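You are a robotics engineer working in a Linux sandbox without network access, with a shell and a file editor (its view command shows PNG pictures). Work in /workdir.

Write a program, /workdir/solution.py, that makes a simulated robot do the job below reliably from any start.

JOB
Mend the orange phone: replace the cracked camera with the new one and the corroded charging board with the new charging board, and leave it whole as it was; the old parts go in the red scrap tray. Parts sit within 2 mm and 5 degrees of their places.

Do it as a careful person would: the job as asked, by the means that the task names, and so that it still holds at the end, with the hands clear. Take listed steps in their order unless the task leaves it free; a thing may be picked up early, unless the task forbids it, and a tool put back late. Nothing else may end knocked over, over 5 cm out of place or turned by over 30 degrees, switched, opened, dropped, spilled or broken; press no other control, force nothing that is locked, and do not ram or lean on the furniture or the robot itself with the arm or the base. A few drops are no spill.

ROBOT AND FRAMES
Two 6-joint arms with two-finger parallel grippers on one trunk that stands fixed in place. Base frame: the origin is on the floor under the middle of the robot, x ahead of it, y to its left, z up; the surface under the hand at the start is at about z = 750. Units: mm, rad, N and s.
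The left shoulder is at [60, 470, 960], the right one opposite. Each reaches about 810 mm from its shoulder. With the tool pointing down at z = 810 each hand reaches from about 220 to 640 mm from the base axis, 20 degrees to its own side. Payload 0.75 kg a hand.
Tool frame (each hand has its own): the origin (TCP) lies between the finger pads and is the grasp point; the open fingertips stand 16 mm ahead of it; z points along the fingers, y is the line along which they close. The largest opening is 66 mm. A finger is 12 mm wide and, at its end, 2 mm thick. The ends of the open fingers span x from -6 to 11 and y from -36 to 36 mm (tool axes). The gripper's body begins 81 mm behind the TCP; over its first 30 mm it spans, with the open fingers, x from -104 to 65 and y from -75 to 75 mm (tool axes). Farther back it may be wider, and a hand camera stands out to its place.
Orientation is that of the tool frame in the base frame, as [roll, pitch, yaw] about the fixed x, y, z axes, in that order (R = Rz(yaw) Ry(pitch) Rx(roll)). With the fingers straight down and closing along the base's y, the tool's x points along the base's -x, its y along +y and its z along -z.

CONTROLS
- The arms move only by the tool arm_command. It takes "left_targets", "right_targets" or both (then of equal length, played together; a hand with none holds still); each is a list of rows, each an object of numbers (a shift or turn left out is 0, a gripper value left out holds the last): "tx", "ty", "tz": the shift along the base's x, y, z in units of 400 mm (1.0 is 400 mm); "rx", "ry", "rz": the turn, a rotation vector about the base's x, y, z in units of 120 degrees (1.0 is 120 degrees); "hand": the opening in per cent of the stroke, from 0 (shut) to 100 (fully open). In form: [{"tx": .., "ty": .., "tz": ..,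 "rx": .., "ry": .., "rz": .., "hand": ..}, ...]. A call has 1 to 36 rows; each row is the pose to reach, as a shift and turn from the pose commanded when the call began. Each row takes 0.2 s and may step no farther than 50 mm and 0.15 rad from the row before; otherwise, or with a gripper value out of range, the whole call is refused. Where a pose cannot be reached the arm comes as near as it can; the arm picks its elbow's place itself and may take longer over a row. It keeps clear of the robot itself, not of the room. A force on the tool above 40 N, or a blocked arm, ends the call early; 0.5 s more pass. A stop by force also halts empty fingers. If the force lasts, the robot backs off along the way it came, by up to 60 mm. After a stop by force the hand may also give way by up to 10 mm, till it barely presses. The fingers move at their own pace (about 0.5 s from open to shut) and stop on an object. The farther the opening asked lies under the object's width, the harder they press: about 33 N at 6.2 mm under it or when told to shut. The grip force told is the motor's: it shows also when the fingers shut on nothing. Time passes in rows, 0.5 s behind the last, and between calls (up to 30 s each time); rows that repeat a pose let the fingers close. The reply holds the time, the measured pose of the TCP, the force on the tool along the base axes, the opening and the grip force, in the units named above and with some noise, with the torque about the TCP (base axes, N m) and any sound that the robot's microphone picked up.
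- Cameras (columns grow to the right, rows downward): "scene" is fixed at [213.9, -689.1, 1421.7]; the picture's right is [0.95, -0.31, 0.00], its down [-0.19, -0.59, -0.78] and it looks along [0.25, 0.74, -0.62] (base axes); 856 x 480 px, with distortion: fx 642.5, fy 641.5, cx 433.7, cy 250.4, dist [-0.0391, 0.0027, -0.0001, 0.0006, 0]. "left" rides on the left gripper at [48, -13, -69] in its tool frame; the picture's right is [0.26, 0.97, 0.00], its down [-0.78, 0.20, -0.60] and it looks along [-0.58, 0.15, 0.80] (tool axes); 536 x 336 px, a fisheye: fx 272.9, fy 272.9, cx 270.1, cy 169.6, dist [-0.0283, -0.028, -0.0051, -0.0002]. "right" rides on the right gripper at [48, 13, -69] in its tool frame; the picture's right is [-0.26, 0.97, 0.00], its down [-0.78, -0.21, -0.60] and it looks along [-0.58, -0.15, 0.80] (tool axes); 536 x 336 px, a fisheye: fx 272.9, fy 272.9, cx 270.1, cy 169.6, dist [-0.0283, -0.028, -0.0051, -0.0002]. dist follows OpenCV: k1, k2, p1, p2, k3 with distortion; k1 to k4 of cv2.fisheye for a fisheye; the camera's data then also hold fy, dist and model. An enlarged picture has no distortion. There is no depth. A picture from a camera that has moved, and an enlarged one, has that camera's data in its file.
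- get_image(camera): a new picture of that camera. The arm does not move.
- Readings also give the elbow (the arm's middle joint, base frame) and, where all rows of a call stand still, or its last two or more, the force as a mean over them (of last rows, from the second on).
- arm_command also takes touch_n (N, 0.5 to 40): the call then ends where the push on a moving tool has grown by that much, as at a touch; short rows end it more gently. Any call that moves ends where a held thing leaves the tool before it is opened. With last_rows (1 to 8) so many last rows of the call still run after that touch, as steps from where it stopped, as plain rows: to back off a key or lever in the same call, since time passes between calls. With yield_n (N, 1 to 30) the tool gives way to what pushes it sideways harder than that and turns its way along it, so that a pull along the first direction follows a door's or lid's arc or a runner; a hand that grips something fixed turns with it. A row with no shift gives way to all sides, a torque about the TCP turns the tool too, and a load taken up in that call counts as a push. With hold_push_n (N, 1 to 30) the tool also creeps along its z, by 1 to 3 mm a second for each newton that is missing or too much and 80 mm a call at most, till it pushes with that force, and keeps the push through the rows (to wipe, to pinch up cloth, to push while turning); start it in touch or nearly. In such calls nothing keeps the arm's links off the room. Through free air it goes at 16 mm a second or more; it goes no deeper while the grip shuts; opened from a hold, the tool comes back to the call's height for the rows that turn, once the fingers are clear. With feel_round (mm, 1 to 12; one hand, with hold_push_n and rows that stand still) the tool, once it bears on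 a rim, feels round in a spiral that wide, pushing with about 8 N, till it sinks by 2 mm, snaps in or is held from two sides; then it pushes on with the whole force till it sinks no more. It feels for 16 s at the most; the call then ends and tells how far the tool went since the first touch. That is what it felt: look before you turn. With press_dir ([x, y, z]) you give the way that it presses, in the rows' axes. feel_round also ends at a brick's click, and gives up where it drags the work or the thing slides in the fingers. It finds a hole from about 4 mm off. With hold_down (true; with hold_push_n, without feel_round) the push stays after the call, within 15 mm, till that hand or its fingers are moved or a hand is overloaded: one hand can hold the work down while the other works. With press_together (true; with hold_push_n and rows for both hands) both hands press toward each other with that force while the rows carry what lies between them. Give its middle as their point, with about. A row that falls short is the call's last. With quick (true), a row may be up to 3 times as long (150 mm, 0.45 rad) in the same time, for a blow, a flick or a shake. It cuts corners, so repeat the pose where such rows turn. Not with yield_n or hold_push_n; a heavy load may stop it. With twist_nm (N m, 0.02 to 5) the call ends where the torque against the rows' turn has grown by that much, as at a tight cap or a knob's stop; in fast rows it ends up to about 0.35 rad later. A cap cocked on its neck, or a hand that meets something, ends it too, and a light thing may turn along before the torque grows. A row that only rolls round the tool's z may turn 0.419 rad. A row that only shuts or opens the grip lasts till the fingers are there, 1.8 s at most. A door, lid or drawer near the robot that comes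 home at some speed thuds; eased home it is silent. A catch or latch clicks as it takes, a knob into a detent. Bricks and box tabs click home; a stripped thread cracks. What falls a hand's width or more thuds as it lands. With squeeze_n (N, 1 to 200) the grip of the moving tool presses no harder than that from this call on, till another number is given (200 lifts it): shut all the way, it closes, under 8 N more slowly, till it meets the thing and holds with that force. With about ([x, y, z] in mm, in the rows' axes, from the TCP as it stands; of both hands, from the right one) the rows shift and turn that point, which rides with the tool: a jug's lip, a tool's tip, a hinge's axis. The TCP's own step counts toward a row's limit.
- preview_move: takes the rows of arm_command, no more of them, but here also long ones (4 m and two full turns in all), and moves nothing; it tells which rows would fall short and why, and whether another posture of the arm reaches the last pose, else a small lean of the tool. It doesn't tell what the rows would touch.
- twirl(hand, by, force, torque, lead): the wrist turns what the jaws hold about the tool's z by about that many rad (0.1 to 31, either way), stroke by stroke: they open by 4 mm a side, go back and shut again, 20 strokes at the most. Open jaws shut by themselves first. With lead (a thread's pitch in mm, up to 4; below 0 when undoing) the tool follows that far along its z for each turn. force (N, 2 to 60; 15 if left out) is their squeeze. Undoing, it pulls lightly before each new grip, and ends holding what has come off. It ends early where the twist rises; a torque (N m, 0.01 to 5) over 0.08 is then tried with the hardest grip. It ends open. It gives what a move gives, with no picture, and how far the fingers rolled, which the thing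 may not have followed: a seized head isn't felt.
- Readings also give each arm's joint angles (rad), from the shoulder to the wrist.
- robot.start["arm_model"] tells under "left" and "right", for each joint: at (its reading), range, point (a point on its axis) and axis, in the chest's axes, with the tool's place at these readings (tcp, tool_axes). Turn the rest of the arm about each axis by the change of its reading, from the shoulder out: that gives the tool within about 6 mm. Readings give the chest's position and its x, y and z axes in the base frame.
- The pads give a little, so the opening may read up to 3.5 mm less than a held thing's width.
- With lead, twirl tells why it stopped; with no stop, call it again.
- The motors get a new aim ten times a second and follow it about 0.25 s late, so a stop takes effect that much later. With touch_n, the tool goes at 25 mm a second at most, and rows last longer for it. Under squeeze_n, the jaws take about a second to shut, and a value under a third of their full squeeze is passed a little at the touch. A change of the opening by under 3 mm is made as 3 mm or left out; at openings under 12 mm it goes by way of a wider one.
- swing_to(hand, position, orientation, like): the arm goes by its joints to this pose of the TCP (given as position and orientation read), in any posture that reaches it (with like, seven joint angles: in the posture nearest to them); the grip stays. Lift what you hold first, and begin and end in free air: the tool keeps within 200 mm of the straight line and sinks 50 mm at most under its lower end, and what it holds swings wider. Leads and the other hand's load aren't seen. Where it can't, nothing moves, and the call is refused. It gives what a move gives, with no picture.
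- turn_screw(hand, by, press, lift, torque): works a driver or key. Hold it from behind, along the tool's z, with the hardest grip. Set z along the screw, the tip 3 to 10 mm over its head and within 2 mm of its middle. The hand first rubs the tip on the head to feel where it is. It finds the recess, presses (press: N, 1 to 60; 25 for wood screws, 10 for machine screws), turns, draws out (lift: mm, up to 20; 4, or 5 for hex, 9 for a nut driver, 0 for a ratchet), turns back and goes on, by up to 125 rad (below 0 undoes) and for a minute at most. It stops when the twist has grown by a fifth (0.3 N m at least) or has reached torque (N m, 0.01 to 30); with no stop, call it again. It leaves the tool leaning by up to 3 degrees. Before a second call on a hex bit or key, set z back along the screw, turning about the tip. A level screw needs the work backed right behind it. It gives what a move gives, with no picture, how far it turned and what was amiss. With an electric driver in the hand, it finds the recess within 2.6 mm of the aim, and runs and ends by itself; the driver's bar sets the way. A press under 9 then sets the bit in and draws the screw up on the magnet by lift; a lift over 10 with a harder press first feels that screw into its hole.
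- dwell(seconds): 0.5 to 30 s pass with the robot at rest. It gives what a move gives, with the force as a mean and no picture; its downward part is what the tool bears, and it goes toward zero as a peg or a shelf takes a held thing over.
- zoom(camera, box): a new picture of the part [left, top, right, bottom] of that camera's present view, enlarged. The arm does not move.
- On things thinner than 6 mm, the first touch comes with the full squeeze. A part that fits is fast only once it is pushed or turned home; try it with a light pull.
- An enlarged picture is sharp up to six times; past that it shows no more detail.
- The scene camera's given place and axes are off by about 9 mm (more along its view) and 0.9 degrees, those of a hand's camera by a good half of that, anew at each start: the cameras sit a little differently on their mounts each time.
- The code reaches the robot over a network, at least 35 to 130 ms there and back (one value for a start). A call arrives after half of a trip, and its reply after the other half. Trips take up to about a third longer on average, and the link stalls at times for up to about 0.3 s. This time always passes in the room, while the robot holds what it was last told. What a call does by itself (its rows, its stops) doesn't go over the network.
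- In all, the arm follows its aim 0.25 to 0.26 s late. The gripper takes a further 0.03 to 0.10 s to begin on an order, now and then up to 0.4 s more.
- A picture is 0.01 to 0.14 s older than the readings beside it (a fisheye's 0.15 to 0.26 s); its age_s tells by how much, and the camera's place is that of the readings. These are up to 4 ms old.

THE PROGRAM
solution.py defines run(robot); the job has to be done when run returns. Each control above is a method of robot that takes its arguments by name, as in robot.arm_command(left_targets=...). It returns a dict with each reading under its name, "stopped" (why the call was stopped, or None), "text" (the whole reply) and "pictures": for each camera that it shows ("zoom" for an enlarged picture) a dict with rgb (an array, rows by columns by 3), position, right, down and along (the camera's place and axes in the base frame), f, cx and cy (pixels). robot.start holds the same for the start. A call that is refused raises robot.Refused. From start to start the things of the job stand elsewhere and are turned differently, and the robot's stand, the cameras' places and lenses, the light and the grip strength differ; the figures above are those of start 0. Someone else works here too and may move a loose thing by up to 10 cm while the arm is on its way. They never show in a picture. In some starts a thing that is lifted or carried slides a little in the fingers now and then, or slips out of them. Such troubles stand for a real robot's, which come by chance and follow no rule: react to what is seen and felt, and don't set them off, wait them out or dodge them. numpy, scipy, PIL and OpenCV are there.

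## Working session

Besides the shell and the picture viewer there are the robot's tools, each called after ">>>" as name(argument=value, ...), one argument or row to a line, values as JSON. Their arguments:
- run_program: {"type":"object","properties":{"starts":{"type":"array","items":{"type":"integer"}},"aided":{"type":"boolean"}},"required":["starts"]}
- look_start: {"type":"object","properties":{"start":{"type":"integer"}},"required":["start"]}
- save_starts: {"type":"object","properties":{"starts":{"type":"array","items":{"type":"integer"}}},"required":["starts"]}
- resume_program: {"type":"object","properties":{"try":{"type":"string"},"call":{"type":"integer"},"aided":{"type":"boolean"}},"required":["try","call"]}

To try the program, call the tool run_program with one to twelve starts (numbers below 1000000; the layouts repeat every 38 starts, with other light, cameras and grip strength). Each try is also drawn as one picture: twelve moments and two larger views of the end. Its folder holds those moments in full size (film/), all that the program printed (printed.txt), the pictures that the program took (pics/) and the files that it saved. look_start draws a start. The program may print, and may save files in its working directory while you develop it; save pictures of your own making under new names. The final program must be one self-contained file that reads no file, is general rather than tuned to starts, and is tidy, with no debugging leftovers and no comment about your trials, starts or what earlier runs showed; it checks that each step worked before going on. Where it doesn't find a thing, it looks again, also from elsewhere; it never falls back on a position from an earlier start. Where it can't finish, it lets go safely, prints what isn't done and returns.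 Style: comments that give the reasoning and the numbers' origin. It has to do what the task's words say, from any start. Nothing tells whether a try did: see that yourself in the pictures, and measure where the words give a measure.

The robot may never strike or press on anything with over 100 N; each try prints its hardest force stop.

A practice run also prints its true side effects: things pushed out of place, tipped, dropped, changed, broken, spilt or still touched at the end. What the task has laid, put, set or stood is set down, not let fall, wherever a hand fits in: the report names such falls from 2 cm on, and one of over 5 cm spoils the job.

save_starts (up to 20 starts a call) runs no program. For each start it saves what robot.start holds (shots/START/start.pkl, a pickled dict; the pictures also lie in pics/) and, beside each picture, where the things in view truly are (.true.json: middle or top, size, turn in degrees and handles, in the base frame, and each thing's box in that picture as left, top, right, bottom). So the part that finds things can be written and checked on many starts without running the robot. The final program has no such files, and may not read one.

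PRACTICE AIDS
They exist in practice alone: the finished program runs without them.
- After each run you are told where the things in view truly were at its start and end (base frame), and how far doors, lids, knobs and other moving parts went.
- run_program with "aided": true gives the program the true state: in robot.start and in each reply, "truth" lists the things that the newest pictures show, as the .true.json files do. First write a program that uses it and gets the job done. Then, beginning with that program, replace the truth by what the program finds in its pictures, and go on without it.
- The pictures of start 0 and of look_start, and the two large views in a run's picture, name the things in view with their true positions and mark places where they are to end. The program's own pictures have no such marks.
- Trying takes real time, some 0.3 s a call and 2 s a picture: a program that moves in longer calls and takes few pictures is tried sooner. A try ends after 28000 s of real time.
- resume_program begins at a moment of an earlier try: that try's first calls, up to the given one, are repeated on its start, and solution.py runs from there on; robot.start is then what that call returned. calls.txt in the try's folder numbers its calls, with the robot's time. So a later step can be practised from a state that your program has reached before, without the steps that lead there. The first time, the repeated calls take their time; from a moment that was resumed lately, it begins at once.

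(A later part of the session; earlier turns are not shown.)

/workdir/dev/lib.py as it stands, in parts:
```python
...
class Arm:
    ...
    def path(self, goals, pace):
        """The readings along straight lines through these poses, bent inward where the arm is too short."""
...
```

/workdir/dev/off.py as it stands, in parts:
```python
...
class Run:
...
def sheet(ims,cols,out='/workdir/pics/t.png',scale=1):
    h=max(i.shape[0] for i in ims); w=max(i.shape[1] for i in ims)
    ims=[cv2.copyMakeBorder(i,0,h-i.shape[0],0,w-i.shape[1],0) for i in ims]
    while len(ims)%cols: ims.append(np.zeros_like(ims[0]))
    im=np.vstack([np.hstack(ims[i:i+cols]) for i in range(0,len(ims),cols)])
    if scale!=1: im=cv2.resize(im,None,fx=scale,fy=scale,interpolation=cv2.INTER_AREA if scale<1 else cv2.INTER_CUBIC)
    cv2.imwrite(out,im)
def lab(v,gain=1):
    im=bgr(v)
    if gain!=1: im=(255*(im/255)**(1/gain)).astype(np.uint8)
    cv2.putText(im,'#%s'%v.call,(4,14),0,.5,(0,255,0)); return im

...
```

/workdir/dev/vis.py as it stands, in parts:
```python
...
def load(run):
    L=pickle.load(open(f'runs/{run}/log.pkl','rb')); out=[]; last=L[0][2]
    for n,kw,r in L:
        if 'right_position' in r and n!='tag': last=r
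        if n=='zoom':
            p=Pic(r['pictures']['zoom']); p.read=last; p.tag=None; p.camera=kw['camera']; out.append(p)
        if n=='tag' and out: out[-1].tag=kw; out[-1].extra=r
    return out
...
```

```bash
cd /workdir && sed -n 374,450p runs/037_start103/out.txt | cut -c1-200; ls runs/037_start103/pics | tail -40
```

```text
[379] PLAN in the phone right grip [-50.7   0. ] 0 lean 0 speaker housing [-50.65  -0.    33.1 ] yaw 0.0 tilt 0.0 off [ 0. -0.  0.]  0.1
[383]    TRUTH moved speaker housing [360.0, -343.0, 753.0] -> [284.0, -386.0, 753.0] -60.0 0
[384] located right [ 366.49 -334.44   43.  ] [0.17 0.68 0.02] [ 0.02  0.06 -0.05] 0.84
[384] see speaker housing [ -90.34 -149.67    0.02] yaw 29.5 tilt 0.1 |true [-166. -192.    0.] 30 0 0.01
[384] MISHAP the speaker housing is not where it was
[391] located right [ 332.21 -329.6    66.49] [ 0.39 -0.09 -0.05] [ 0.12 -0.03 -0.04] 0.88
[395] located right [ 336.76 -355.13   65.66] [-0.21  0.15 -0.05] [-0.19  0.01  0.06] 0.8
[395] spot speaker housing [ -78.37 -119.68    1.11] yaw 4.1 tilt 25.7 |true [-166. -192.    0.] 30 0 0.32 0.23
[395] spot speaker housing [ -77.79 -134.67    4.63] yaw 146.0 tilt 11.5 |true [-166. -192.    0.] 30 0 0.06 0.22
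[395] spot speaker housing [ -80.69 -118.45    2.17] yaw 14.3 tilt 20.8 |true [-166. -192.    0.] 30 0 0.25 0.21
[395] spot speaker housing [ -79.36 -115.35   -0.63] yaw 179.7 tilt 17.2 |true [-166. -192.    0.] 30 0 0.19 0.21
[395] spot speaker housing [ -84.6  -125.01    6.5 ] yaw -13.5 tilt 14.6 |true [-166. -192.    0.] 30 0 0.18 0.20
[395] spot speaker housing [ -73.98 -126.1     3.45] yaw -91.3 tilt 3.8 |true [-166. -192.    0.] 30 0 0.34 0.26
[395] spot speaker housing [ -81.87 -125.27    3.45] yaw -178.9 tilt 4.9 |true [-166. -192.    0.] 30 0 0.17 0.23
[395] spot speaker housing [ -75.86 -141.36    6.9 ] yaw 147.9 tilt 23.5 |true [-166. -192.    0.] 30 0 0.07 0.23
[395] spot speaker housing [-101.62 -126.86    5.07] yaw -95.2 tilt 10.9 |true [-166. -192.    0.] 30 0 0.32 0.22
[395] spot speaker housing [ -63.11 -142.33    0.5 ] yaw -84.7 tilt 12.3 |true [-166. -192.    0.] 30 0 0.20 0.21
[395] inspected speaker housing [ -91.06 -147.73   -0.9 ] yaw 33.5 tilt 0.9 |true [-166. -192.    0.] 30 0 0.01
[398] located right [ 309.73 -301.86  116.36] [0.71 0.05 0.16] [0.08 0.06 0.01] 0.87
[398] spot speaker housing [-165.8  -190.69    2.34] yaw 29.8 tilt 1.6 |true [-166. -192.    0.] 30 0 0.96 0.97
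[398] spot speaker housing [-165.8  -190.7     2.32] yaw 29.8 tilt 1.5 |true [-166. -192.    0.] 30 0 0.99 0.97
[398] spot speaker housing [-166.73 -188.97    3.18] yaw -150.1 tilt 7.1 |true [-166. -192.    0.] 30 0 0.53 0.60
[398] spot speaker housing [-155.94 -100.39   -1.29] yaw -165.4 tilt 45.5 |true [-166. -192.    0.] 30 0 0.94 0.55
[398] spot speaker housing [-154.18 -212.22   -0.61] yaw -151.7 tilt 9.6 |true [-166. -192.    0.] 30 0 0.49 0.49
[398] spot speaker housing [-165.8  -190.69    2.33] yaw 29.8 tilt 1.6 |true [-166. -192.    0.] 30 0 0.97 0.97
[398] spot speaker housing [-165.81 -190.63    2.44] yaw 29.8 tilt 1.6 |true [-166. -192.    0.] 30 0 0.96 0.61
[398] spot speaker housing [-166.7  -189.06    2.99] yaw -150.1 tilt 6.8 |true [-166. -192.    0.] 30 0 0.53 0.58
[398] spot speaker housing [-137.17  -91.1     1.37] yaw -149.6 tilt 19.5 |true [-166. -192.    0.] 30 0 0.61 0.50
[398] spot speaker housing [-164.42 -214.84    2.51] yaw -145.3 tilt 9.7 |true [-166. -192.    0.] 30 0 0.33 0.48
[401] located right [ 304.09 -288.16  115.41] [-0.32 -0.09 -0.38] [-0.1  -0.06  0.02] 0.79
[401] spot speaker housing [-150.47 -100.11    7.19] yaw -150.8 tilt 33.1 |true [-166. -192.    0.] 30 0 0.73 0.53
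[401] spot speaker housing [-154.43  -97.96    6.26] yaw -151.0 tilt 10.1 |true [-166. -192.    0.] 30 0 0.56 0.53
[401] spot speaker housing [-55.98 -31.94  25.42] yaw 176.0 tilt 38.3 |true [-166. -192.    0.] 30 0 0.52 0.48
[401] spot speaker housing [-49.93 -25.22  33.24] yaw 94.2 tilt 15.6 |true [-166. -192.    0.] 30 0 0.50 0.47
[401] spot speaker housing [-54.25 -16.95  31.96] yaw -1.8 tilt 38.3 |true [-166. -192.    0.] 30 0 0.49 0.47
[401] spot speaker housing [-158.34 -100.5     5.69] yaw -159.3 tilt 44.0 |true [-166. -192.    0.] 30 0 0.81 0.55
[401] spot speaker housing [-57.28 -12.56  34.95] yaw 3.6 tilt 26.7 off [ -6.63 -12.56   1.85] |true [-166. -192.    0.] 30 0 0.51 0.51
[401] spot speaker housing [-55.32 -31.69  24.6 ] yaw 175.2 tilt 33.7 |true [-166. -192.    0.] 30 0 0.49 0.51
[401] spot speaker housing [-52.5   -5.86  28.46] yaw 172.8 tilt 33.6 off [-1.85 -5.86 -4.64] |true [-166. -192.    0.] 30 0 0.53 0.50
[401] spot speaker housing [  7.02 -33.05  35.09] yaw -164.4 tilt 46.1 |true [-166. -192.    0.] 30 0 0.49 0.50
[404] located right [ 363.59 -376.08  115.16] [-0.48  0.25  0.06] [ 0.03 -0.1  -0.12] 0.84
[404] spot speaker housing [-165.37 -192.2     0.99] yaw 30.1 tilt 0.8 |true [-166. -192.    0.] 30 0 0.95 0.99
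[404] spot speaker housing [-154.16 -107.94    7.21] yaw -158.7 tilt 44.2 |true [-166. -192.    0.] 30 0 0.61 0.53
[404] spot speaker housing [-47.36 -34.14  37.06] yaw -77.9 tilt 22.3 |true [-166. -192.    0.] 30 0 0.44 0.49
[404] spot speaker housing [-45.37 -68.78   7.05] yaw 88.0 tilt 2.7 |true [-166. -192.    0.] 30 0 0.35 0.45
[404] spot speaker housing [ 23.88 -71.74  15.2 ] yaw 85.0 tilt 25.2 |true [-166. -192.    0.] 30 0 0.43 0.44
[404] spot speaker housing [-20.28 -22.38  34.97] yaw 102.5 tilt 20.4 |true [-166. -192.    0.] 30 0 0.29 0.53
[404] spot speaker housing [-11.06 -47.37  14.59] yaw 90.8 tilt 45.6 |true [-166. -192.    0.] 30 0 0.56 0.51
[404] spot speaker housing [-14.28 -47.79  14.98] yaw 90.7 tilt 43.7 |true [-166. -192.    0.] 30 0 0.47 0.50
[404] spot speaker housing [-35.35 -37.5   29.71] yaw -78.2 tilt 8.3 |true [-166. -192.    0.] 30 0 0.45 0.50
[404] spot speaker housing [-22.56 -27.17  35.03] yaw -97.2 tilt 15.9 |true [-166. -192.    0.] 30 0 0.30 0.50
[407] located right [ 351.07 -274.62  115.57] [ 0.78 -0.01  0.17] [-0.04  0.18  0.06] 0.91
[407] spot speaker housing [-152.52  -98.26   -2.55] yaw -136.6 tilt 38.1 |true [-166. -192.    0.] 30 0 0.70 0.55
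[407] spot speaker housing [-138.27  -87.22    5.21] yaw -146.8 tilt 21.2 |true [-166. -192.    0.] 30 0 0.70 0.49
[407] spot speaker housing [-132.44  -90.74    9.69] yaw 29.5 tilt 9.9 |true [-166. -192.    0.] 30 0 0.55 0.47
[407] spot speaker housing [-65.49 -19.01  31.53] yaw 90.0 tilt 46.4 |true [-166. -192.    0.] 30 0 0.38 0.46
[407] spot speaker housing [-144.32  -97.45   13.09] yaw 29.9 tilt 20.6 |true [-166. -192.    0.] 30 0 0.58 0.46
[407] spot speaker housing [-138.25  -87.22    5.26] yaw -146.8 tilt 21.3 |true [-166. -192.    0.] 30 0 0.71 0.55
[407] spot speaker housing [-134.33  -91.74    8.65] yaw 29.1 tilt 7.3 |true [-166. -192.    0.] 30 0 0.63 0.49
[407] spot speaker housing [-122.43 -251.87   -2.49] yaw -83.9 tilt 3.4 |true [-166. -192.    0.] 30 0 0.54 0.48
[407] spot speaker housing [-143.82  -97.1    13.66] yaw 29.8 tilt 16.4 |true [-166. -192.    0.] 30 0 0.58 0.47
[407] spot speaker housing [-148.87  -95.72    7.25] yaw -150.9 tilt 31.6 |true [-166. -192.    0.] 30 0 0.64 0.45
[411] located right [ 285.37 -275.04   65.82] [-0.51 -0.31 -0.34] [-0.13 -0.3  -0.02] 0.77
[415] located right [ 288.96 -263.25   66.65] [ 0.56 -0.42  0.83] [0.23 0.41 0.14] 0.8
[415] spot speaker housing [-153.12 -102.63    7.25] yaw -153.6 tilt 13.7 |true [-166. -192.    0.] 30 0 0.35 0.56
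[415] spot speaker housing [-148.36  -82.26    3.42] yaw -61.4 tilt 16.3 |true [-166. -192.    0.] 30 0 0.53 0.51
[415] spot speaker housing [-153.83  -94.38    5.11] yaw -150.0 tilt 13.4 |true [-166. -192.    0.] 30 0 0.48 0.51
[415] spot speaker housing [-132.96  -90.91    9.31] yaw 29.9 tilt 19.4 |true [-166. -192.    0.] 30 0 0.47 0.50
[415] spot speaker housing [-154.17  -96.97    7.81] yaw 31.1 tilt 15.1 |true [-166. -192.    0.] 30 0 0.41 0.48
[415] spot speaker housing [-148.61  -97.88   -2.29] yaw -148.8 tilt 11.1 |true [-166. -192.    0.] 30 0 0.52 0.52
[415] spot speaker housing [-155.32  -92.88   15.65] yaw -151.1 tilt 22.3 |true [-166. -192.    0.] 30 0 0.54 0.52
[415] spot speaker housing [-148.2   -75.66   10.27] yaw 123.6 tilt 25.4 |true [-166. -192.    0.] 30 0 0.38 0.52
[415] spot speaker housing [-148.11  -78.38   11.58] yaw 119.3 tilt 4.9 |true [-166. -192.    0.] 30 0 0.48 0.50
[415] spot speaker housing [-138.21  -92.87   -2.75] yaw -147.6 tilt 8.9 |true [-166. -192.    0.] 30 0 0.61 0.48
[415] inspected speaker housing [-137.57  -94.55   -2.83] yaw -149.9 tilt 8.3 |true [-166. -192.    0.] 30 0 0.78
[415] STOPPED the speaker housing is nowhere to be seen
[417] real time 1297
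421_zoom.json
421_zoom.png
422_zoom.json
422_zoom.png
426_zoom.json
426_zoom.png
427_zoom.json
427_zoom.png
434_zoom.json
434_zoom.png
435_zoom.json
435_zoom.png
438_zoom.json
438_zoom.png
439_zoom.json
439_zoom.png
441_zoom.json
441_zoom.png
442_zoom.json
442_zoom.png
445_zoom.json
445_zoom.png
446_zoom.json
446_zoom.png
448_zoom.json
448_zoom.png
449_zoom.json
449_zoom.png
452_zoom.json
452_zoom.png
453_zoom.json
453_zoom.png
456_zoom.json
456_zoom.png
457_zoom.json
457_zoom.png
460_zoom.json
460_zoom.png
461_zoom.json
461_zoom.png
```

```bash
cd /workdir && sed -n 497,532p runs/037_start94/out.txt | cut -c1-200; grep -n -E "DROP|MISHAP|STOPPED|PLAN|inspected|gripped|TRUTH" runs/037_start94/out.txt | cut -c1-200 | tail -33
```

```text
[502] spot new charging board [-9.9  56.89 12.8 ] yaw 153.6 tilt 7.7 |true [-25.  68.   0.] -27 7 0.63 0.64
[502] inspected new charging board [-25.28  67.89   4.67] yaw -26.7 tilt 7.4 |true [-25.  68.   0.] -27 7 0.95
[502] PLAN in the phone right grip [-48.   0.] 0 lean 0 new charging board [-21.85   0.    32.8 ] yaw -0.0 tilt 0.0 off [-0.  0. -0.]  7.0
[507] located right [402.7   -4.89  42.23] [-0.44  0.58 -0.57] [ 0.05 -0.82 -0.13] 0.65
[507] see new charging board [-25.67  68.5    4.59] yaw -27.0 tilt 7.4 |true [-25.  68.   0.] -27 7 0.86
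[510] located right [405.15  -6.65  29.83] [ 0.58 -1.04 -1.04] [-0.32 -0.06  0.37] 0.6
[510] see new charging board [-25.83  67.6    4.58] yaw -26.5 tilt 7.4 |true [-25.  68.   0.] -27 7 0.86
[511]       settle 0 [-0.43 -0.27 -0.28] [-0.19  0.17 -0.09]
[512]    down [0.27 0.65 0.34] [ 0.46 -0.2   0.02]
[512]       settle 0 [-0.27 -0.65 -0.34] [-0.46  0.2  -0.02]
[513] gripped 11.9 [ 0.3  -0.09  0.11]
[513] MISHAP the fingers have missed the new charging board
[519] located right [393.45 -25.55  73.84] [-0.25  0.34  1.44] [ 0.3   0.74 -0.27] 0.81
[522] located right [411.33 -47.43  72.1 ] [-0.16 -0.07  0.13] [ 0.02 -0.03  0.07] 0.9
[522] spot new charging board [-24.64  67.93   3.61] yaw -27.1 tilt 8.3 |true [-25.  68.   0.] -27 7 0.96 0.92
[522] spot new charging board [-24.38  67.98   3.2 ] yaw -27.2 tilt 8.6 |true [-25.  68.   0.] -27 7 0.92 0.87
[522] spot new charging board [-24.57  58.83  25.71] yaw 152.9 tilt 9.2 |true [-25.  68.   0.] -27 7 0.46 0.57
[522] spot new charging board [-33.39  65.78  17.51] yaw 139.1 tilt 39.1 |true [-25.  68.   0.] -27 7 0.43 0.56
[522] spot new charging board [-34.8   60.23  32.86] yaw 153.9 tilt 6.1 |true [-25.  68.   0.] -27 7 0.37 0.54
[522] spot new charging board [-25.28  67.9    4.76] yaw -26.5 tilt 7.1 |true [-25.  68.   0.] -27 7 0.95 0.88
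[522] spot new charging board [-25.28  67.9    4.75] yaw -26.5 tilt 7.1 |true [-25.  68.   0.] -27 7 0.95 0.86
[522] spot new charging board [-25.27  67.91   4.75] yaw -26.5 tilt 7.1 |true [-25.  68.   0.] -27 7 0.94 0.77
[522] spot new charging board [-25.53  67.95   4.79] yaw -27.5 tilt 8.7 |true [-25.  68.   0.] -27 7 0.96 0.74
[522] spot new charging board [-29.07  55.26  26.03] yaw -24.4 tilt 12.6 |true [-25.  68.   0.] -27 7 0.70 0.72
[522] inspected new charging board [-25.36  67.76   4.95] yaw -26.7 tilt 7.4 |true [-25.  68.   0.] -27 7 0.93
[522] PLAN in the phone right grip [-48.   0.] 0 lean 0 new charging board [-21.85   0.    32.8 ] yaw -0.0 tilt 0.0 off [-0.  0. -0.]  8.5
[527] located right [402.4   -4.83  43.55] [-0.02  1.13 -0.71] [-0.09 -0.55 -0.3 ] 0.64
[527] see new charging board [-25.74  68.66   4.83] yaw -27.0 tilt 7.4 |true [-25.  68.   0.] -27 7 0.85
[530] located right [403.12  -8.11  28.37] [ 0.18 -1.44 -0.52] [-0.04 -0.16  0.51] 0.62
[530] see new charging board [-25.86  67.76   4.83] yaw -26.5 tilt 7.4 |true [-25.  68.   0.] -27 7 0.85
[532]       settle 1 [ 0.32 -0.29  0.06] [ 0.14 -0.01  0.13]
[533]    down [-0.36  1.48  0.08] [ 0.22 -0.07 -0.08]
[533]       settle 0 [ 0.36 -1.48 -0.08] [-0.22  0.07  0.08]
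[534] gripped 11.9 [0.79 0.03 0.32]
[534] MISHAP the fingers have missed the new charging board
[540] located right [394.41 -26.17  71.95] [0.18 0.4  1.15] [ 0.12  0.7  -0.3 ] 0.81
595:[597] inspected new charging board [-25.26  67.94   4.89] yaw -26.7 tilt 7.4 |true [-25.  68.   0.] -27 7 0.94
596:[597] PLAN in the phone right grip [-48.   0.] 0 lean 0 new charging board [-21.85   0.    32.8 ] yaw -0.0 tilt 0.0 off [-0.  0. -0.]  13.0
608:[616] gripped 11.9 [0.27 0.51 0.36]
609:[616] MISHAP the fingers have missed the new charging board
622:[625] inspected new charging board [-25.14  68.04   4.83] yaw -26.4 tilt 7.4 |true [-25.  68.   0.] -26 7 0.94
623:[625] PLAN down on the way left grip [-48.   0.] 0 lean 6 new charging board [-135.     15.02   -0.  ] yaw -0.0 tilt 0.0  14.1
644:[662] gripped 11.9 [ 0.66 -0.41  1.9 ]
645:[662] MISHAP the fingers have missed the new charging board
658:[671] inspected new charging board [-25.04  67.66   4.81] yaw -26.1 tilt 7.4 |true [-25.  68.   0.] -26 7 0.91
659:[671] PLAN down on the way left grip [-48.   0.] 0 lean 6 new charging board [-135.     15.02   -0.  ] yaw -0.0 tilt 0.0  14.7
667:[683] gripped 18.7 [0.8  0.39 0.03]
671:[686] MISHAP stopped in row 2 (left hand): the held thing left the tool; the commanded pose is now the measured one
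684:[696] inspected new charging board [-24.27  65.64  -0.23] yaw -25.9 tilt 0.1 |true [-24.  66.   0.] -26 0 0.91
685:[696] PLAN in the phone right grip [-48.   0.] 0 lean 0 new charging board [-21.85   0.    32.8 ] yaw -0.0 tilt 0.0 off [-0.  0. -0.]  15.2
694:[712] gripped 11.9 [ 0.31  0.11 -0.07]
695:[712] MISHAP the fingers have missed the new charging board
708:[721] inspected new charging board [-24.39  65.52   0.12] yaw -26.0 tilt 0.2 |true [-24.  66.   0.] -26 0 0.96
709:[721] PLAN in the phone right grip [-48.   0.] 0 lean 0 new charging board [-21.85   0.    32.8 ] yaw -0.0 tilt 0.0 off [-0.  0. -0.]  15.7
717:[734] gripped 11.9 [-0.32  0.7   0.36]
718:[734] MISHAP the fingers have missed the new charging board
731:[743] inspected new charging board [-24.41  65.41   0.53] yaw -26.2 tilt 0.5 |true [-24.  66.   0.] -26 0 0.94
732:[743] PLAN down on the way left grip [-48.   0.] 0 lean 6 new charging board [-135.     15.02   -0.  ] yaw -0.0 tilt 0.0  16.9
741:[759] gripped 18.4 [0.11 0.31 0.3 ]
745:[762] MISHAP stopped in row 1 (left hand): the held thing left the tool; the commanded pose is now the measured one
758:[772] inspected new charging board [-24.37  65.26  -0.13] yaw -25.4 tilt 0.1 |true [-24.  65.   0.] -25 0 0.90
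759:[772] PLAN down on the way left grip [-48.   0.] 0 lean 12 new charging board [-135.     15.02   -0.  ] yaw -0.0 tilt 0.0  17.4
767:[785] gripped 12.2 [0.45 1.8  0.14]
768:[785] MISHAP the fingers have missed the new charging board
781:[794] inspected new charging board [-24.45  64.77  -0.32] yaw -24.6 tilt 0.5 |true [-24.  65.   0.] -25 0 0.89
782:[794] PLAN in the phone right grip [-48.   0.] 0 lean 0 new charging board [-21.85   0.    32.8 ] yaw -0.0 tilt 0.0 off [-0.  0. -0.]  18.2
799:[824] gripped 11.6 [ 0.13 -0.    0.83]
800:[824] MISHAP the fingers have missed the new charging board
801:[824] STOPPED the new charging board could not be put in the phone
```

```bash
cd /workdir && cat dev/off.py; sed -n 1,210p src/c_vision.py
```

```text
import sys,pickle; sys.path.insert(0,'/workdir/dev')
from lib import *
np.set_printoptions(precision=2,suppress=True,linewidth=200)
class Run:
    def __init__(s,name,first=0):
        s.L=pickle.load(open(f'/workdir/runs/{name}/log.pkl','rb')); s.views={}; s.replies={}; s.parts=[]; n=first
        for e in s.L:
            if e[0]=='part': s.parts.append(e[1:]); continue
            if e[0] in('fit','follow','settle','start'): continue
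            if e[0]=='view':
                if e[1] in s.views: v=s.views[e[1]]; v.pose=e[2]; v.known=True; v.extra=e[3:]; v.fingers=(finger_shape(e[4]),e[3])
                continue
            n+=1; s.replies[n]=e
            for c,p in (e[2].get('pictures') or {}).items():
                v=View(dict(p,rgb=cv2.imdecode(np.frombuffer(p['rgb'],np.uint8),1))); v.call=n; v.known=False; v.truth=e[2].get('truth'); s.views[n]=v
def bgr(v): return np.ascontiguousarray(v.rgb[:,:,::-1])
def rect(v,x0,x1,y0,y1,z,k,ticks=5,gain=1):
    X,Y=np.meshgrid(np.arange(x0,x1,1/k),np.arange(y1,y0,-1/k)); uv=v.pixels(carry(inv(v.pose),np.stack([X,Y,np.full_like(X,z)],-1))).astype(np.float32)
    im=cv2.remap(bgr(v),uv[...,0],uv[...,1],cv2.INTER_CUBIC)
    if gain!=1: im=(255*(im/255)**(1/gain)).astype(np.uint8)
    if ticks:
        for x in np.arange(np.ceil(x0/ticks)*ticks,x1,ticks):
            u=int(round((x-x0)*k)); cv2.line(im,(u,0),(u,6),(0,255,255)); cv2.putText(im,'%g'%x,(u-8,16),0,.36,(0,255,255))
            for y in np.arange(np.ceil(y0/ticks)*ticks,y1,ticks): cv2.circle(im,(u,int(round((y1-y)*k))),1,(255,0,255),-1)
        for y in np.arange(np.ceil(y0/ticks)*ticks,y1,ticks):
            w=int(round((y1-y)*k)); cv2.line(im,(0,w),(6,w),(0,255,255)); cv2.putText(im,'%g'%y,(8,w+3),0,.36,(0,255,255))
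    cv2.putText(im,'#%s z=%g'%(v.call,z),(30,im.shape[0]-6),0,.45,(0,255,0))
    return im
def sheet(ims,cols,out='/workdir/pics/t.png',scale=1):
    h=max(i.shape[0] for i in ims); w=max(i.shape[1] for i in ims)
    ims=[cv2.copyMakeBorder(i,0,h-i.shape[0],0,w-i.shape[1],0) for i in ims]
    while len(ims)%cols: ims.append(np.zeros_like(ims[0]))
    im=np.vstack([np.hstack(ims[i:i+cols]) for i in range(0,len(ims),cols)])
    if scale!=1: im=cv2.resize(im,None,fx=scale,fy=scale,interpolation=cv2.INTER_AREA if scale<1 else cv2.INTER_CUBIC)
    cv2.imwrite(out,im)
def lab(v,gain=1):
    im=bgr(v)
    if gain!=1: im=(255*(im/255)**(1/gain)).astype(np.uint8)
    cv2.putText(im,'#%s'%v.call,(4,14),0,.5,(0,255,0)); return im

I4=np.eye(4); LAST={}
import lib
lib.SHAPES
def _note(kind,*a):
    if kind=='fit': LAST['fit']=a
lib.note=_note
def drawfit(k=1,gain=1.2,crop=None):
    S,X,hit,left,bl=LAST['fit']; out=[]; n=0; pix=np.vstack([v.pixels(carry(A@X,e.points)) for v,A,e in S])
    for v,_,e in S:
        im=lab(v,gain); im=cv2.resize(im,None,fx=k,fy=k,interpolation=cv2.INTER_CUBIC)
        for p,h in zip(pix[n:n+len(e)],hit[n:n+len(e)]):
            q=((p+.5)*k-.5).round().astype(int)
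            if 0<=q[0]<im.shape[1] and 0<=q[1]<im.shape[0]: im[q[1],q[0]]=(0,255,0) if h else (255,0,255)
        if crop:
            c=np.clip((pix[n:n+len(e)].mean(0)*k).astype(int)-crop//2,0,im.shape[0]-crop); im=im[c[1]:c[1]+crop,c[0]:c[0]+crop]
        n+=len(e); out.append(im)
    return out
def hidden(v): return [carry(inv(v.pose)@v.fingers[1],b) for b in v.fingers[0].blocks]
import io
def ck(path):
    class U(pickle.Unpickler):
        def persistent_load(s,p): return None if p=='robot' else lib.SHAPES[p[6:]] if p.startswith('shape') else getattr(lib,p[6:])
    return U(open(path,'rb')).load()[0]
SH={'phone back':BACK,'battery':BATTERY,'speaker housing':SPEAKER,'mainboard cover':COVER,'cracked camera':CAMERA,'new camera':CAMERA,'corroded charging board':BOARD,'new charging board':BOARD,'scrap tray':TRAY}
def refit(R,call,sigma=None,nv=2,kind=None):
    c,k,name,place,share,scene=[p for p in R.parts if p[0]==call and (kind is None or p[1]==kind)][0]
    V=[R.views[n] for n in sorted(R.views) if n<=call][-nv:]
    q,s=measure(V,[(lib.SHAPES[n],p) for n,p in scene],SH[name],place,spread(.02,.02) if sigma is None else sigma)
    return q,s,V


# ---------------------------------------------------------------- vision

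def tone(rgb):
    """Colours on a scale on which an edge is about as strong in shade as in light."""
    return np.log(np.asarray(rgb, np.float32) + 25)


class View:
    """An enlarged picture (a pinhole view) and, once it is known, the camera's pose."""

    def __init__(self, picture):
        self.rgb = np.ascontiguousarray(picture["rgb"])
        self.f = picture["f"]
        self.centre = np.array([picture["cx"], picture["cy"]])
        axes = np.c_[picture["right"], picture["down"], picture["along"]]
        self.pose = pose(picture["position"], Rotation.from_matrix(axes).as_matrix())
        self.soft = cv2.GaussianBlur(self.rgb.astype(np.float32), (0, 0), 0.8)

    def pixels(self, points):
        """Project points that are given in the camera's frame."""
        return self.centre + self.f * points[..., :2] / np.maximum(points[..., 2:], 1e-3)

    def rays(self, pixels):
        return np.concatenate([(pixels - self.centre) / self.f, np.ones_like(pixels[..., :1])], -1)

    def inside(self, pixels, margin):
        return ((pixels > margin) & (pixels < np.array(self.rgb.shape[1::-1]) - 1 - margin)).all(-1)

    def sample(self, pixels):
        pixels = pixels.astype(np.float32)
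        return cv2.remap(self.soft, pixels[..., 0], pixels[..., 1], cv2.INTER_CUBIC,
                         borderMode=cv2.BORDER_REPLICATE)

    def without(self, things):
        """The picture with a border of one pixel; that and what these (shape, pose) hide is NaN."""
        picture = np.pad(self.soft, ((1, 1), (1, 1), (0, 0)), constant_values=np.nan)
        for shape, place in things:
            for corners in shape.blocks:
                outline = np.clip(self.pixels(carry(inv(self.pose) @ place, corners)) + 1, -1e4, 1e4)
                cv2.fillConvexPoly(picture, cv2.convexHull(np.rint(outline).astype(np.int32)), (np.nan,) * 3)
        return picture

    def cells(self, points):
        """The rows and columns of that bordered picture for points in the camera's frame."""
        cells = np.clip(self.pixels(points) + 1.5, 0, np.array(self.rgb.shape[1::-1]) + 1).astype(np.int32)
        return cells[..., 1], cells[..., 0]


class Edges:
    """Points on edges, with each edge's direction and the step in tone across it.

    The step is the tone to the right of the direction, as the camera sees it, less the tone to
    its left. Zero stands for a step of any kind, NaN for a thin light line.
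    """

    def __init__(self, points=(), along=(), step=()):
        self.points, self.along, self.step = (np.reshape(a, (-1, 3)) for a in (points, along, step))

    @classmethod
    def line(cls, start, end, step, pitch, trim=0.4):
        """Points a pitch apart along a straight edge, short of its corners."""
        start, end = np.array(start, float), np.array(end, float)
        length = norm(end - start)
        count = max(1, int(round((length - 2 * trim) / pitch)))
        trim = min(trim, length / 2)
        places = trim + (np.arange(count) + 0.5) / count * (length - 2 * trim)
        along = unit(end - start)
        return cls(start + places[:, None] * along, np.tile(along, (count, 1)), np.tile(step, (count, 1)))

    @classmethod
    def join(cls, many):
        many = [cls()] + list(many)
        return cls(*(np.vstack([getattr(e, name) for e in many]) for name in ("points", "along", "step")))

    def moved(self, matrix):
        return Edges(carry(matrix, self.points), self.along @ matrix[:3, :3].T, self.step)

    def only(self, chosen):
        return Edges(self.points[chosen], self.along[chosen], self.step[chosen])

    def __len__(self):
        return len(self.points)


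PROFILE_STEP = 0.5  # px between the samples of a profile across an edge
BLOOM = 0.3  # px; light spills over an edge by about this much, which the fit must not take for nearness


def edge_profiles(view, to_camera, edges, reach):
    """Look across each edge in the picture.

    Returns for each offset up to reach (px) how well it matches the edge, from 0 to 1, the raw
    response for exact peaks and which side is lighter; then how the edge would move across
    itself with a shift of its point.
    """
    points = carry(to_camera, edges.points)
    pixels = view.pixels(points)
    along = unit(view.pixels(points + 0.01 * edges.along @ to_camera[:3, :3].T) - pixels)
    across = np.c_[-along[:, 1], along[:, 0]]
    offsets = np.arange(-reach - 2, reach + 2.1, PROFILE_STEP)
    line = pixels[:, None] + offsets[None, :, None] * across[:, None]
    colour = sum(view.sample(line + k * along[:, None]) for k in (-1.5, 0, 1.5)) / 3
    # The edge lies where the colour itself changes fastest; brightness only scales that.
    slope = (colour[:, 5:-3] - colour[:, 3:-5]) / (colour.mean(2, keepdims=True)[:, 4:-4] + 25)
    change = tone(colour[:, 8:]) - tone(colour[:, :-8])
    wanted = unit(np.nan_to_num(edges.step))[:, None]
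    known = wanted.any(2)
    agrees = np.where(known, (unit(change) * wanted).sum(2), 0.8)
    response = norm(colour[:, 5:-3] - colour[:, 3:-5], axis=2) * (agrees > 0.2)
    strength = norm(slope, axis=2) * np.clip(agrees, 0, 1) ** 2
    strength = strength ** 2 / (strength ** 2 + 0.06 ** 2)  # grain gives steps of about 0.02
    thin = np.isnan(edges.step[:, 0])
    grey = tone(colour[thin, :, :2].mean(2))
    response[thin] = 2 * grey[:, 4:-4] - grey[:, 8:] - grey[:, :-8]
    flanks = np.clip(grey[:, 4:-4] - np.maximum(grey[:, 8:], grey[:, :-8]), 0, None)
    strength[thin] = flanks ** 2 / (flanks ** 2 + 0.015 ** 2)  # the grid is only 10 % lighter
    strength *= view.inside(line[:, 4:-4], 2)
    slide = np.c_[across, -(across * points[:, :2]).sum(1) / points[:, 2]] * view.f / points[:, 2:]
    return strength, response, np.tanh(change.mean(2) / 0.3) * ~thin[:, None], slide


def fit_edges(sightings, sigma, search=True):
    """Find the pose X that lays model edges on the pictures.

    Each sighting is (view, A, edges), where A @ X takes the edges into that camera's frame.
    X is expected within sigma of no change at all. Returns X and the share of the edge points
    that were found.
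    """
    sightings, found = [s for s in sightings if len(s[2])], np.eye(4)
    if not sightings:
        return found, 0.0

    def look(reach):
        parts = []
        for view, ahead, edges in sightings:
            strength, response, lighter, slide = edge_profiles(view, ahead @ found, edges, reach)
            slide = slide @ ahead[:3, :3]
            jacobian = np.c_[slide, np.cross(carry(found, edges.points), slide)]
            parts.append((strength, response, jacobian, lighter, np.isnan(edges.step[:, 0])))
        strength, response, *rest = map(np.concatenate, zip(*parts))
        peak = np.zeros(response.shape, bool)
        peak[:, 1:-1] = (response[:, 1:-1] > response[:, :-2]) & (response[:, 1:-1] >= response[:, 2:])
        return strength * peak, response, *rest

    wander = np.percentile(norm(look(1)[2] * sigma, axis=1), 80)  # px
    if search and wander > 1.5:
        strength, _, jacobian, *_ = look(int(min(60, 3 * wander + 3)))
        found = small(best_shift(strength, jacobian, sigma, wander)) @ found
    firmness = np.r_[sigma, BLOOM] ** -2.0
    for width in (3, 2, 1.5, 1, 1, 0.8):  # px; what misses by more counts little
        reach = int(2 * width + 2)
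        strength, response, jacobian, lighter, thin = look(reach)
        offsets = np.arange(strength.shape[1]) * PROFILE_STEP - reach
        best = np.clip((strength / (1 + (offsets / (1.5 * width)) ** 2)).argmax(1), 1, len(offsets) - 2)
        rows = np.arange(len(best))
        before, top, after = (response[rows, best + k] for k in (-1, 0, 1))
        miss = offsets[best] + PROFILE_STEP * np.clip(
            0.5 * (after - before) / np.maximum(2 * top - before - after, 1e-6), -1, 1)
        jacobian, step = np.c_[jacobian, -lighter[rows, best]], np.zeros(7)
        for _ in range(4):
            left = miss - jacobian @ step
            # Neighbouring points share their errors, so each counts as if it were good to 1 px;
            # the grid is printed to 0.15 mm only and counts less still.
            weight = strength[rows, best] / (1 + (left / width) ** 2) ** 2 * np.where(thin, 0.3, 1)
            normal = jacobian.T @ (jacobian * weight[:, None]) + np.diag(firmness)
            step = np.linalg.solve(normal, jacobian.T @ (weight * miss) - np.r_[six(found), 0] * firmness)
        found = small(step[:6]) @ found
    hit = (strength[rows, best] > 0.3) & (abs(left) < 1.3)
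    note("fit", sightings, found, hit, left, step[6])  #DEV
    return found, hit.mean()


def best_shift(strength, jacobian, sigma, wander):
    """The small change of pose that most edge points vote for, sought from coarse to fine."""
    chance = np.random.default_rng(0)
    keep = chance.permutation(len(strength))[:400]
    strength, jacobian = strength[keep].astype(np.float32), jacobian[keep]
    middle = strength.shape[1] // 2
    rows = np.arange(len(strength))
    tries = np.vstack([np.zeros(6), chance.normal(size=(3000, 6)) * sigma * 1.3])
    blur = max(wander / 3, 1.5)
    while True:
        radius = int(2 * blur / PROFILE_STEP)
        padded = np.pad(strength, ((0, 0), (radius, radius)))
        votes = np.max([padded[:, k:k + strength.shape[1]] / (1 + ((k - radius) * PROFILE_STEP / blur) ** 2)
                        for k in range(2 * radius + 1)], 0)
        votes -= votes.mean(1, keepdims=True)  # a point among many edges tells little
        shape = np.linalg.cholesky(inv(jacobian.T @ jacobian / len(rows) / blur ** 2 * 8 + np.diag(sigma ** -2.0)))
        for _ in range(3):
            places = np.clip(np.rint(tries @ jacobian.T / PROFILE_STEP).astype(int) + middle, 0, 2 * middle)
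            score = votes[rows, places].mean(1) - 0.004 * ((tries / sigma) ** 2).sum(1)
            best = tries[np.argsort(-score)[:40]]
            tries = np.vstack([best, np.repeat(best, 25, 0) + chance.normal(size=(1000, 6)) @ shape.T])
        if blur <= 1.5:
            return best[0]
        blur = max(blur / 2, 1.5)


def is_mat(rgb):
    """The mat is sky blue; ratios of the colours hold in shade too, and the board's blue has less green."""
    red, green, blue = np.moveaxis(rgb + 4.0, -1, 0)
    return (blue > 1.18 * red) & (green > 1.12 * red) & (green > 0.62 * blue) & (blue > 50)


def is_red(rgb):
    """The tray's red has more blue than the phone's orange, and less than the pad's pink."""
    red, green, blue = np.moveaxis(rgb + 4.0, -1, 0)
    return (red > 1.6 * green) & (blue < 1.25 * green) & (blue > 0.62 * green)
```

```bash
cd /workdir && python3 - <<'E'
import pickle,glob
s=pickle.load(open(sorted(glob.glob('shots/*/start.pkl'))[0],'rb'))
import numpy as np
for k,v in s['arm_model']['right'].items(): print(k,v)
E
cat src/a_head.py
```

```text
at [0.86813, 0.08011, 0.0, 1.34251, 0.00209, 1.74062, 0.86272]
range [[-3.05433, 3.05433], [-1.81514, 1.22173], [0.0, 0.0], [0.03491, 3.10669], [-3.05433, 3.05433], [-1.8326, 2.19911], [-3.05433, 3.05433]]
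point [[60.0, -470.0, -48.1], [60.0, -470.0, 0.0], [60.0, -470.0, 0.0], [113.9, -406.4, 294.3], [241.7, -255.4, 323.8], [305.7, -179.9, 338.5], [304.0, -181.6, 233.8]]
axis [[0.0, 0.0, 1.0], [-0.7631, 0.6463, 0.0], [0.0, 0.0, 0.0], [-0.7631, 0.6463, 0.0], [0.6392, 0.7548, 0.1475], [-0.7633, 0.6461, 0.002], [-0.0156, -0.0154, -0.9998]]
slides [False, False, False, False, False, False, False]
tcp [302.6, -183.0, 138.8]
tool_axes [[-0.9999, -0.0047, 0.0149], [-0.0049, 0.9999, -0.0153], [-0.0149, -0.0154, -0.9998]]
"""Mend the orange phone: change its camera and its charging board, and close it again.

A part must be set to within about a millimetre and a degree, but the arms' readings are several
times as far off, and their joints stick. So the program goes by what the hand cameras see:

- All poses are in the station's frame, which is that of the grid printed on the mat. At each look
  the grid and the phone's holder are fitted to the picture, which gives the hand's true pose.
- Each thing has a model of a few coloured blocks. It is found by its patches of colour and then
  measured by its edges, where it lies and again in the fingers.
- Moves are made in the joints' angles, each aim leading its joint by that joint's friction.
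- The job is a list of "bring this part there". Each step is checked by the width in the fingers,
  by pictures and by the sound of the clips. If a part slips or has been moved, it is sought and
  the step is taken up anew from where it lies.

Units are mm, rad and N, and poses are 4 x 4 matrices.
"""
import copy
import time

import cv2
import numpy as np
from scipy.optimize import least_squares
from scipy.spatial import ConvexHull
from scipy.spatial.transform import Rotation


class Mishap(Exception):
    """Something went wrong that a new attempt may put right."""


class Trouble(Exception):
    """A step did not work and could not be put right."""


# ---------------------------------------------------------------- poses

inv = np.linalg.inv
norm = np.linalg.norm
DEG = np.pi / 180
DOWN = np.diag([-1.0, 1.0, -1.0])  # tool axes with the fingers straight down


def rot(vector):
    """The matrix for a rotation vector."""
    return cv2.Rodrigues(np.array(vector, float))[0]


def rotvec(matrix):
    return Rotation.from_matrix(matrix[:3, :3]).as_rotvec()


def pose(place=(0, 0, 0), axes=np.eye(3)):
    matrix = np.eye(4)
    matrix[:3, :3], matrix[:3, 3] = axes, place
    return matrix


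def flat(x, y, z, yaw=0.0):
    """A level pose."""
    return pose((x, y, z), rot((0, 0, yaw)))


def small(change):
    """The pose for six numbers: a shift and a rotation vector."""
    return pose(change[:3], rot(change[3:]))


def six(matrix):
    """A pose as a shift and a rotation vector."""
    return np.r_[matrix[:3, 3], rotvec(matrix)]


def gap(goal, now):
    """Shift and turn from one pose to another, in the axes that both are given in."""
    return np.r_[goal[:3, 3] - now[:3, 3], rotvec(goal[:3, :3] @ now[:3, :3].T)]


def shifted(start, by):
    """The pose moved by a shift (and a turn about its own origin)."""
    by = np.r_[by, 0, 0, 0][:6]
    return pose(start[:3, 3] + by[:3], rot(by[3:]) @ start[:3, :3])


def carry(matrix, points):
    """Points given in a pose's own frame, in the frame that the pose is given in."""
    return np.asarray(points, float) @ matrix[:3, :3].T + matrix[:3, 3]


def carry_all(matrices, points):
    """The same for many poses at once."""
    return np.einsum("kij,nj->kni", matrices[:, :3, :3], points) + matrices[:, None, :3, 3]


def yaw_of(matrix):
    return np.arctan2(matrix[1, 0], matrix[0, 0])


def heading_of(tools):
    """The way a hand's camera faces, which is the tool's -x."""
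    return np.arctan2(-tools[..., 1, 0], -tools[..., 0, 0])


def tilt_of(matrix):
    return np.arccos(np.clip(matrix[2, 2], -1, 1))


def unit(vectors):
    return vectors / np.maximum(norm(vectors, axis=-1, keepdims=True), 1e-9)


def lattice(middle, half, step):
    """Level points in rows and columns round a middle."""
    steps = step * np.arange(-(half // step), half // step + 1)
    return np.stack(np.meshgrid(steps, steps, [0]), -1).reshape(-1, 3) + middle


def spread(mm, degrees):
    """Standard deviations of a pose: one or three values each for shift and turn."""
    return np.r_[np.broadcast_to(mm, 3), np.broadcast_to(degrees, 3) * DEG].astype(float)


def note(*what):  #DEV
    pass  #DEV
```

```bash
cd /workdir && cat dev/lib.py | head -30; cat dev/build.py; cat > /tmp/v.py <<'E'
import sys; sys.path.insert(0,'/workdir/dev')
from off import *
R=Run('037_start94')
ks=[k for k in sorted(R.views) if 503<=k<=522]
print(ks)
sheet([lab(R.views[k]) for k in ks[:6]],3,scale=0.8)
E
python3 /tmp/v.py
```

```text
"""Mend the orange phone: change its camera and its charging board, and close it again.

A part must be set to within about a millimetre and a degree, but the arms' readings are several
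times as far off, and their joints stick. So the program goes by what the hand cameras see:

- All poses are in the station's frame, which is that of the grid printed on the mat. At each look
  the grid and the phone's holder are fitted to the picture, which gives the hand's true pose.
- Each thing has a model of a few coloured blocks. It is found by its patches of colour and then
  measured by its edges, where it lies and again in the fingers.
- Moves are made in the joints' angles, each aim leading its joint by that joint's friction.
- The job is a list of "bring this part there". Each step is checked by the width in the fingers,
  by pictures and by the sound of the clips. If a part slips or has been moved, it is sought and
  the step is taken up anew from where it lies.

Units are mm, rad and N, and poses are 4 x 4 matrices.
"""
import copy
import time

import cv2
import numpy as np
from scipy.optimize import least_squares
from scipy.spatial import ConvexHull
from scipy.spatial.transform import Rotation


class Mishap(Exception):
    """Something went wrong that a new attempt may put right."""


"""build.py final | build.py dev [checkpoint.pkl] | build.py EXPERIMENT.py [checkpoint.pkl]"""
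import sys,glob,re,base64,zlib
src=''.join(open(f).read() for f in sorted(glob.glob('/workdir/src/*.py')))
if sys.argv[1]=='final':
    out='\n'.join(l for l in src.split('\n') if not l.endswith('#DEV')); out=re.sub(r'\n{4,}','\n\n\n',out)
else:
    out=src.replace('def run(robot):','def main(robot):')+open('/workdir/dev/harness.py').read()+(open(sys.argv[1]).read() if sys.argv[1]!='dev' else '')
    if len(sys.argv)>2:
        out+='\nSTATE=%r\nCALLS[0]=%s\n'%(base64.b64encode(zlib.compress(open(sys.argv[2],'rb').read())),re.search(r'ck_(\d+)',sys.argv[2]).group(1))
open('/workdir/solution.py','w').write(out); open('/workdir/dev/lib.py','w').write(src)
compile(out,'solution.py','exec')
[506, 507, 509, 510, 518, 519, 521, 522]
```

View /workdir/pics/t.png

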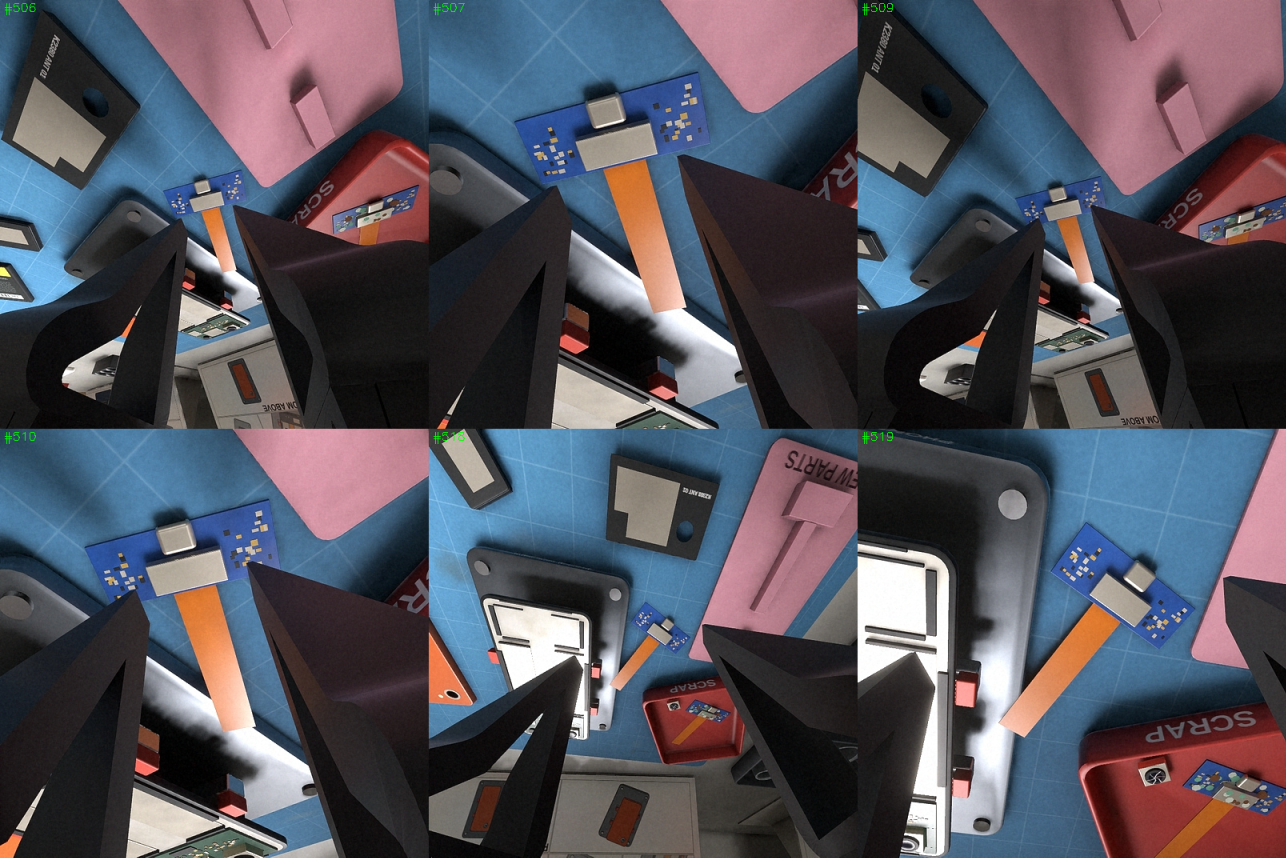

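```bash
cd /workdir && cat dev/harness.py | head -120
```

```text
# ---- development harness
import pickle, time, sys, traceback, io, base64, zlib
np.set_printoptions(precision=2, suppress=True, linewidth=200)
LIMIT = [2500]; LOG = []; OUT = open('out.txt', 'w'); CALLS = [0]; T0 = time.time(); JOB = []; TRUTH = {}; STATE = None
class Rec:
    def __init__(s, robot):
        s._r = robot; s.start = robot.start; s.Refused = robot.Refused
        for t in robot.start.get('truth') or []: TRUTH[t['name']] = t
    def __getattr__(s, n):
        if n.startswith('__'): raise AttributeError(n)
        f = getattr(s._r, n)
        def g(**kw):
            if CALLS[0] > LIMIT[0]: raise KeyError('limit')
            r = f(**kw); CALLS[0] += 1
            k = dict(r)
            if k.get('pictures'):
                k['pictures'] = {c: dict(p, rgb=cv2.imencode('.jpg', p['rgb'], [cv2.IMWRITE_JPEG_QUALITY, 97, cv2.IMWRITE_JPEG_SAMPLING_FACTOR, cv2.IMWRITE_JPEG_SAMPLING_FACTOR_444])[1].tobytes()) for c, p in k['pictures'].items()}
                r['pictures'][list(r['pictures'])[0]]['call'] = CALLS[0]
                for t in r.get('truth') or []:
                    if 'centre' in t and t['name'] in TRUTH and t['name'] != 'battery cell' and norm(np.subtract(t['centre'], TRUTH[t['name']]['centre'])) > 6 and not (JOB and JOB[0].load and JOB[0].load.name in t['name']) and TRUTH[t['name']].get('free', 1):
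                        say('   TRUTH moved', t['name'], TRUTH[t['name']]['centre'], '->', t['centre'], t['yaw'], t['tilt'])
                    TRUTH[t['name']] = dict(t, free=not (JOB and JOB[0].load and JOB[0].load.name in t['name']))
            LOG.append((n, kw, k))
            extra = [l for l in r.get('text', '').split('\n') if l.startswith('heard') or n not in ('zoom', 'get_image') and not l.startswith(('left_', 'right_', 'chest', 'clock', 'right joints', 'left joints', 'stops so far'))]
            if extra or r.get('stopped'): say('   TEXT', extra or r.get('stopped'))
            return r
        return g
def say(*a): print('[%d]' % CALLS[0], *a, file=OUT, flush=True)
_View = View.__init__
def _vinit(s, picture): _View(s, picture); s.call = picture.get('call', 0)
View.__init__ = _vinit
def rel(part, place):
    ph = JOB[0].phone if JOB and JOB[0].phone is not None else np.eye(4); p = inv(ph) @ place; f = carry(p, part.shape.foot)
    s = '%s %s yaw %.1f tilt %.1f' % (part.name, f, yaw_of(p) / DEG, tilt_of(p) / DEG)
    if norm(f - part.shape.foot) < 16: s += ' off %s' % (f - part.shape.foot)
    t, c = TRUTH.get(part.name.replace('battery', 'slim battery')), TRUTH.get('phone chassis')
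    if t and c: s += ' |true %s %.0f %.0f' % (np.r_[np.subtract(t['centre'], c['centre'])[:2], t['foot_top_z'][0] - 750].round(0), t['yaw'] + 90, t['tilt'])
    return s
def note(kind, *a):
    if kind == 'fit': pass
    elif kind == 'follow': LOG.append(('follow', CALLS[0], a))
    elif kind == 'settle': say('      settle', a[0], a[1][:3], a[1][3:] / DEG)
    elif kind == 'view': LOG.append(('view', a[0].call, a[0].pose.copy(), *a[1:]))
    elif kind == 'checkpoint': JOB[:] = [a[0]]; checkpoint(*a)
    elif kind in ('spot', 'inspected', 'see', 'load', 'sunk'):
        LOG.append(('part', CALLS[0], kind, a[0].name, a[1].copy(), a[2], [(s.name, p.copy()) for s, p in JOB[0].scene(a[0])] if JOB else []))
        say(kind, rel(a[0], a[1]), *(['%.2f' % x if np.isscalar(x) else np.r_[x[:3], x[3:] / DEG] for x in a[2:]]))
    elif kind == 'plan': say('PLAN', a[1], a[2], 'grip', a[3].frame[:2, 3], round(yaw_of(a[3].frame) / DEG), 'lean %.0f' % (np.arccos(-a[3].tool[2, 2]) / DEG), rel(a[0], a[4]).split('|')[0], '%.1f' % a[5])
    elif kind == 'down': say('   down', a[0][:3], a[0][3:] / DEG)
    elif kind == 'phone': say(kind, a[0][:3, 3], yaw_of(a[0]) / DEG, a[1])
    else: say(kind, *a)
class _P(pickle.Pickler):
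    def persistent_id(s, o):
        if isinstance(o, Rec): return 'robot'
        if isinstance(o, Shape): return 'shape ' + o.name
        if isinstance(o, type) and o.__name__ in ('Hand', 'Job', 'Part', 'Grip'): return 'class ' + o.__name__
def checkpoint(job, name):
    b = io.BytesIO(); _P(b).dump((job, name, TRUTH)); open('ck_%d.pkl' % CALLS[0], 'wb').write(b.getvalue())
    say('==== STEP', name, *((job.steps()[-name][0].name, job.steps()[-name][1]) if name else ('review',)), 'real %.0f' % (time.time() - T0))
def restore(blob, robot):
    class U(pickle.Unpickler):
        def persistent_load(s, p): return robot if p == 'robot' else SHAPES[p[6:]] if p.startswith('shape') else globals()[p[6:]]
    job, left, truth = U(io.BytesIO(zlib.decompress(base64.b64decode(blob)))).load(); TRUTH.update(truth); JOB[:] = [job]
    global Hand
    keep, Hand = Hand, lambda *a: None
    fresh = object.__new__(Job); _init(fresh, robot); Hand = keep
    for old, new in zip(job.parts, fresh.parts):
        old.__dict__.update({k: v for k, v in new.__dict__.items() if k not in ('place', 'sure') and (k in ('grips', 'least', 'shape') or k not in old.__dict__)})
    for k, v in fresh.__dict__.items(): job.__dict__.setdefault(k, v)
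    return job, left
_init = Job.__init__
def _jinit(s, robot): _init(s, robot); JOB[:] = [s]
Job.__init__ = _jinit
def experiment(robot):
    if STATE is None: return main(robot)
    job, left = restore(STATE, robot); steps = job.steps()[12 - left:] if len(job.steps()) == 12 else job.steps()[-left:]
    Job.__new__ = lambda cls, robot: job; Job.__init__ = lambda s, r: None; Job.survey = lambda s: None
    full = Job.steps; first = [True]
    Job.steps = lambda s: steps if first and first.pop() else full(s)
    main(robot)
def run(robot):
    robot = Rec(robot)
    try: experiment(robot)
    except Exception as e:
        say(traceback.format_exc()); print('EXC', repr(e))
    finally:
        pickle.dump(LOG, open('log.pkl', 'wb')); say('real time %.0f' % (time.time() - T0))
```

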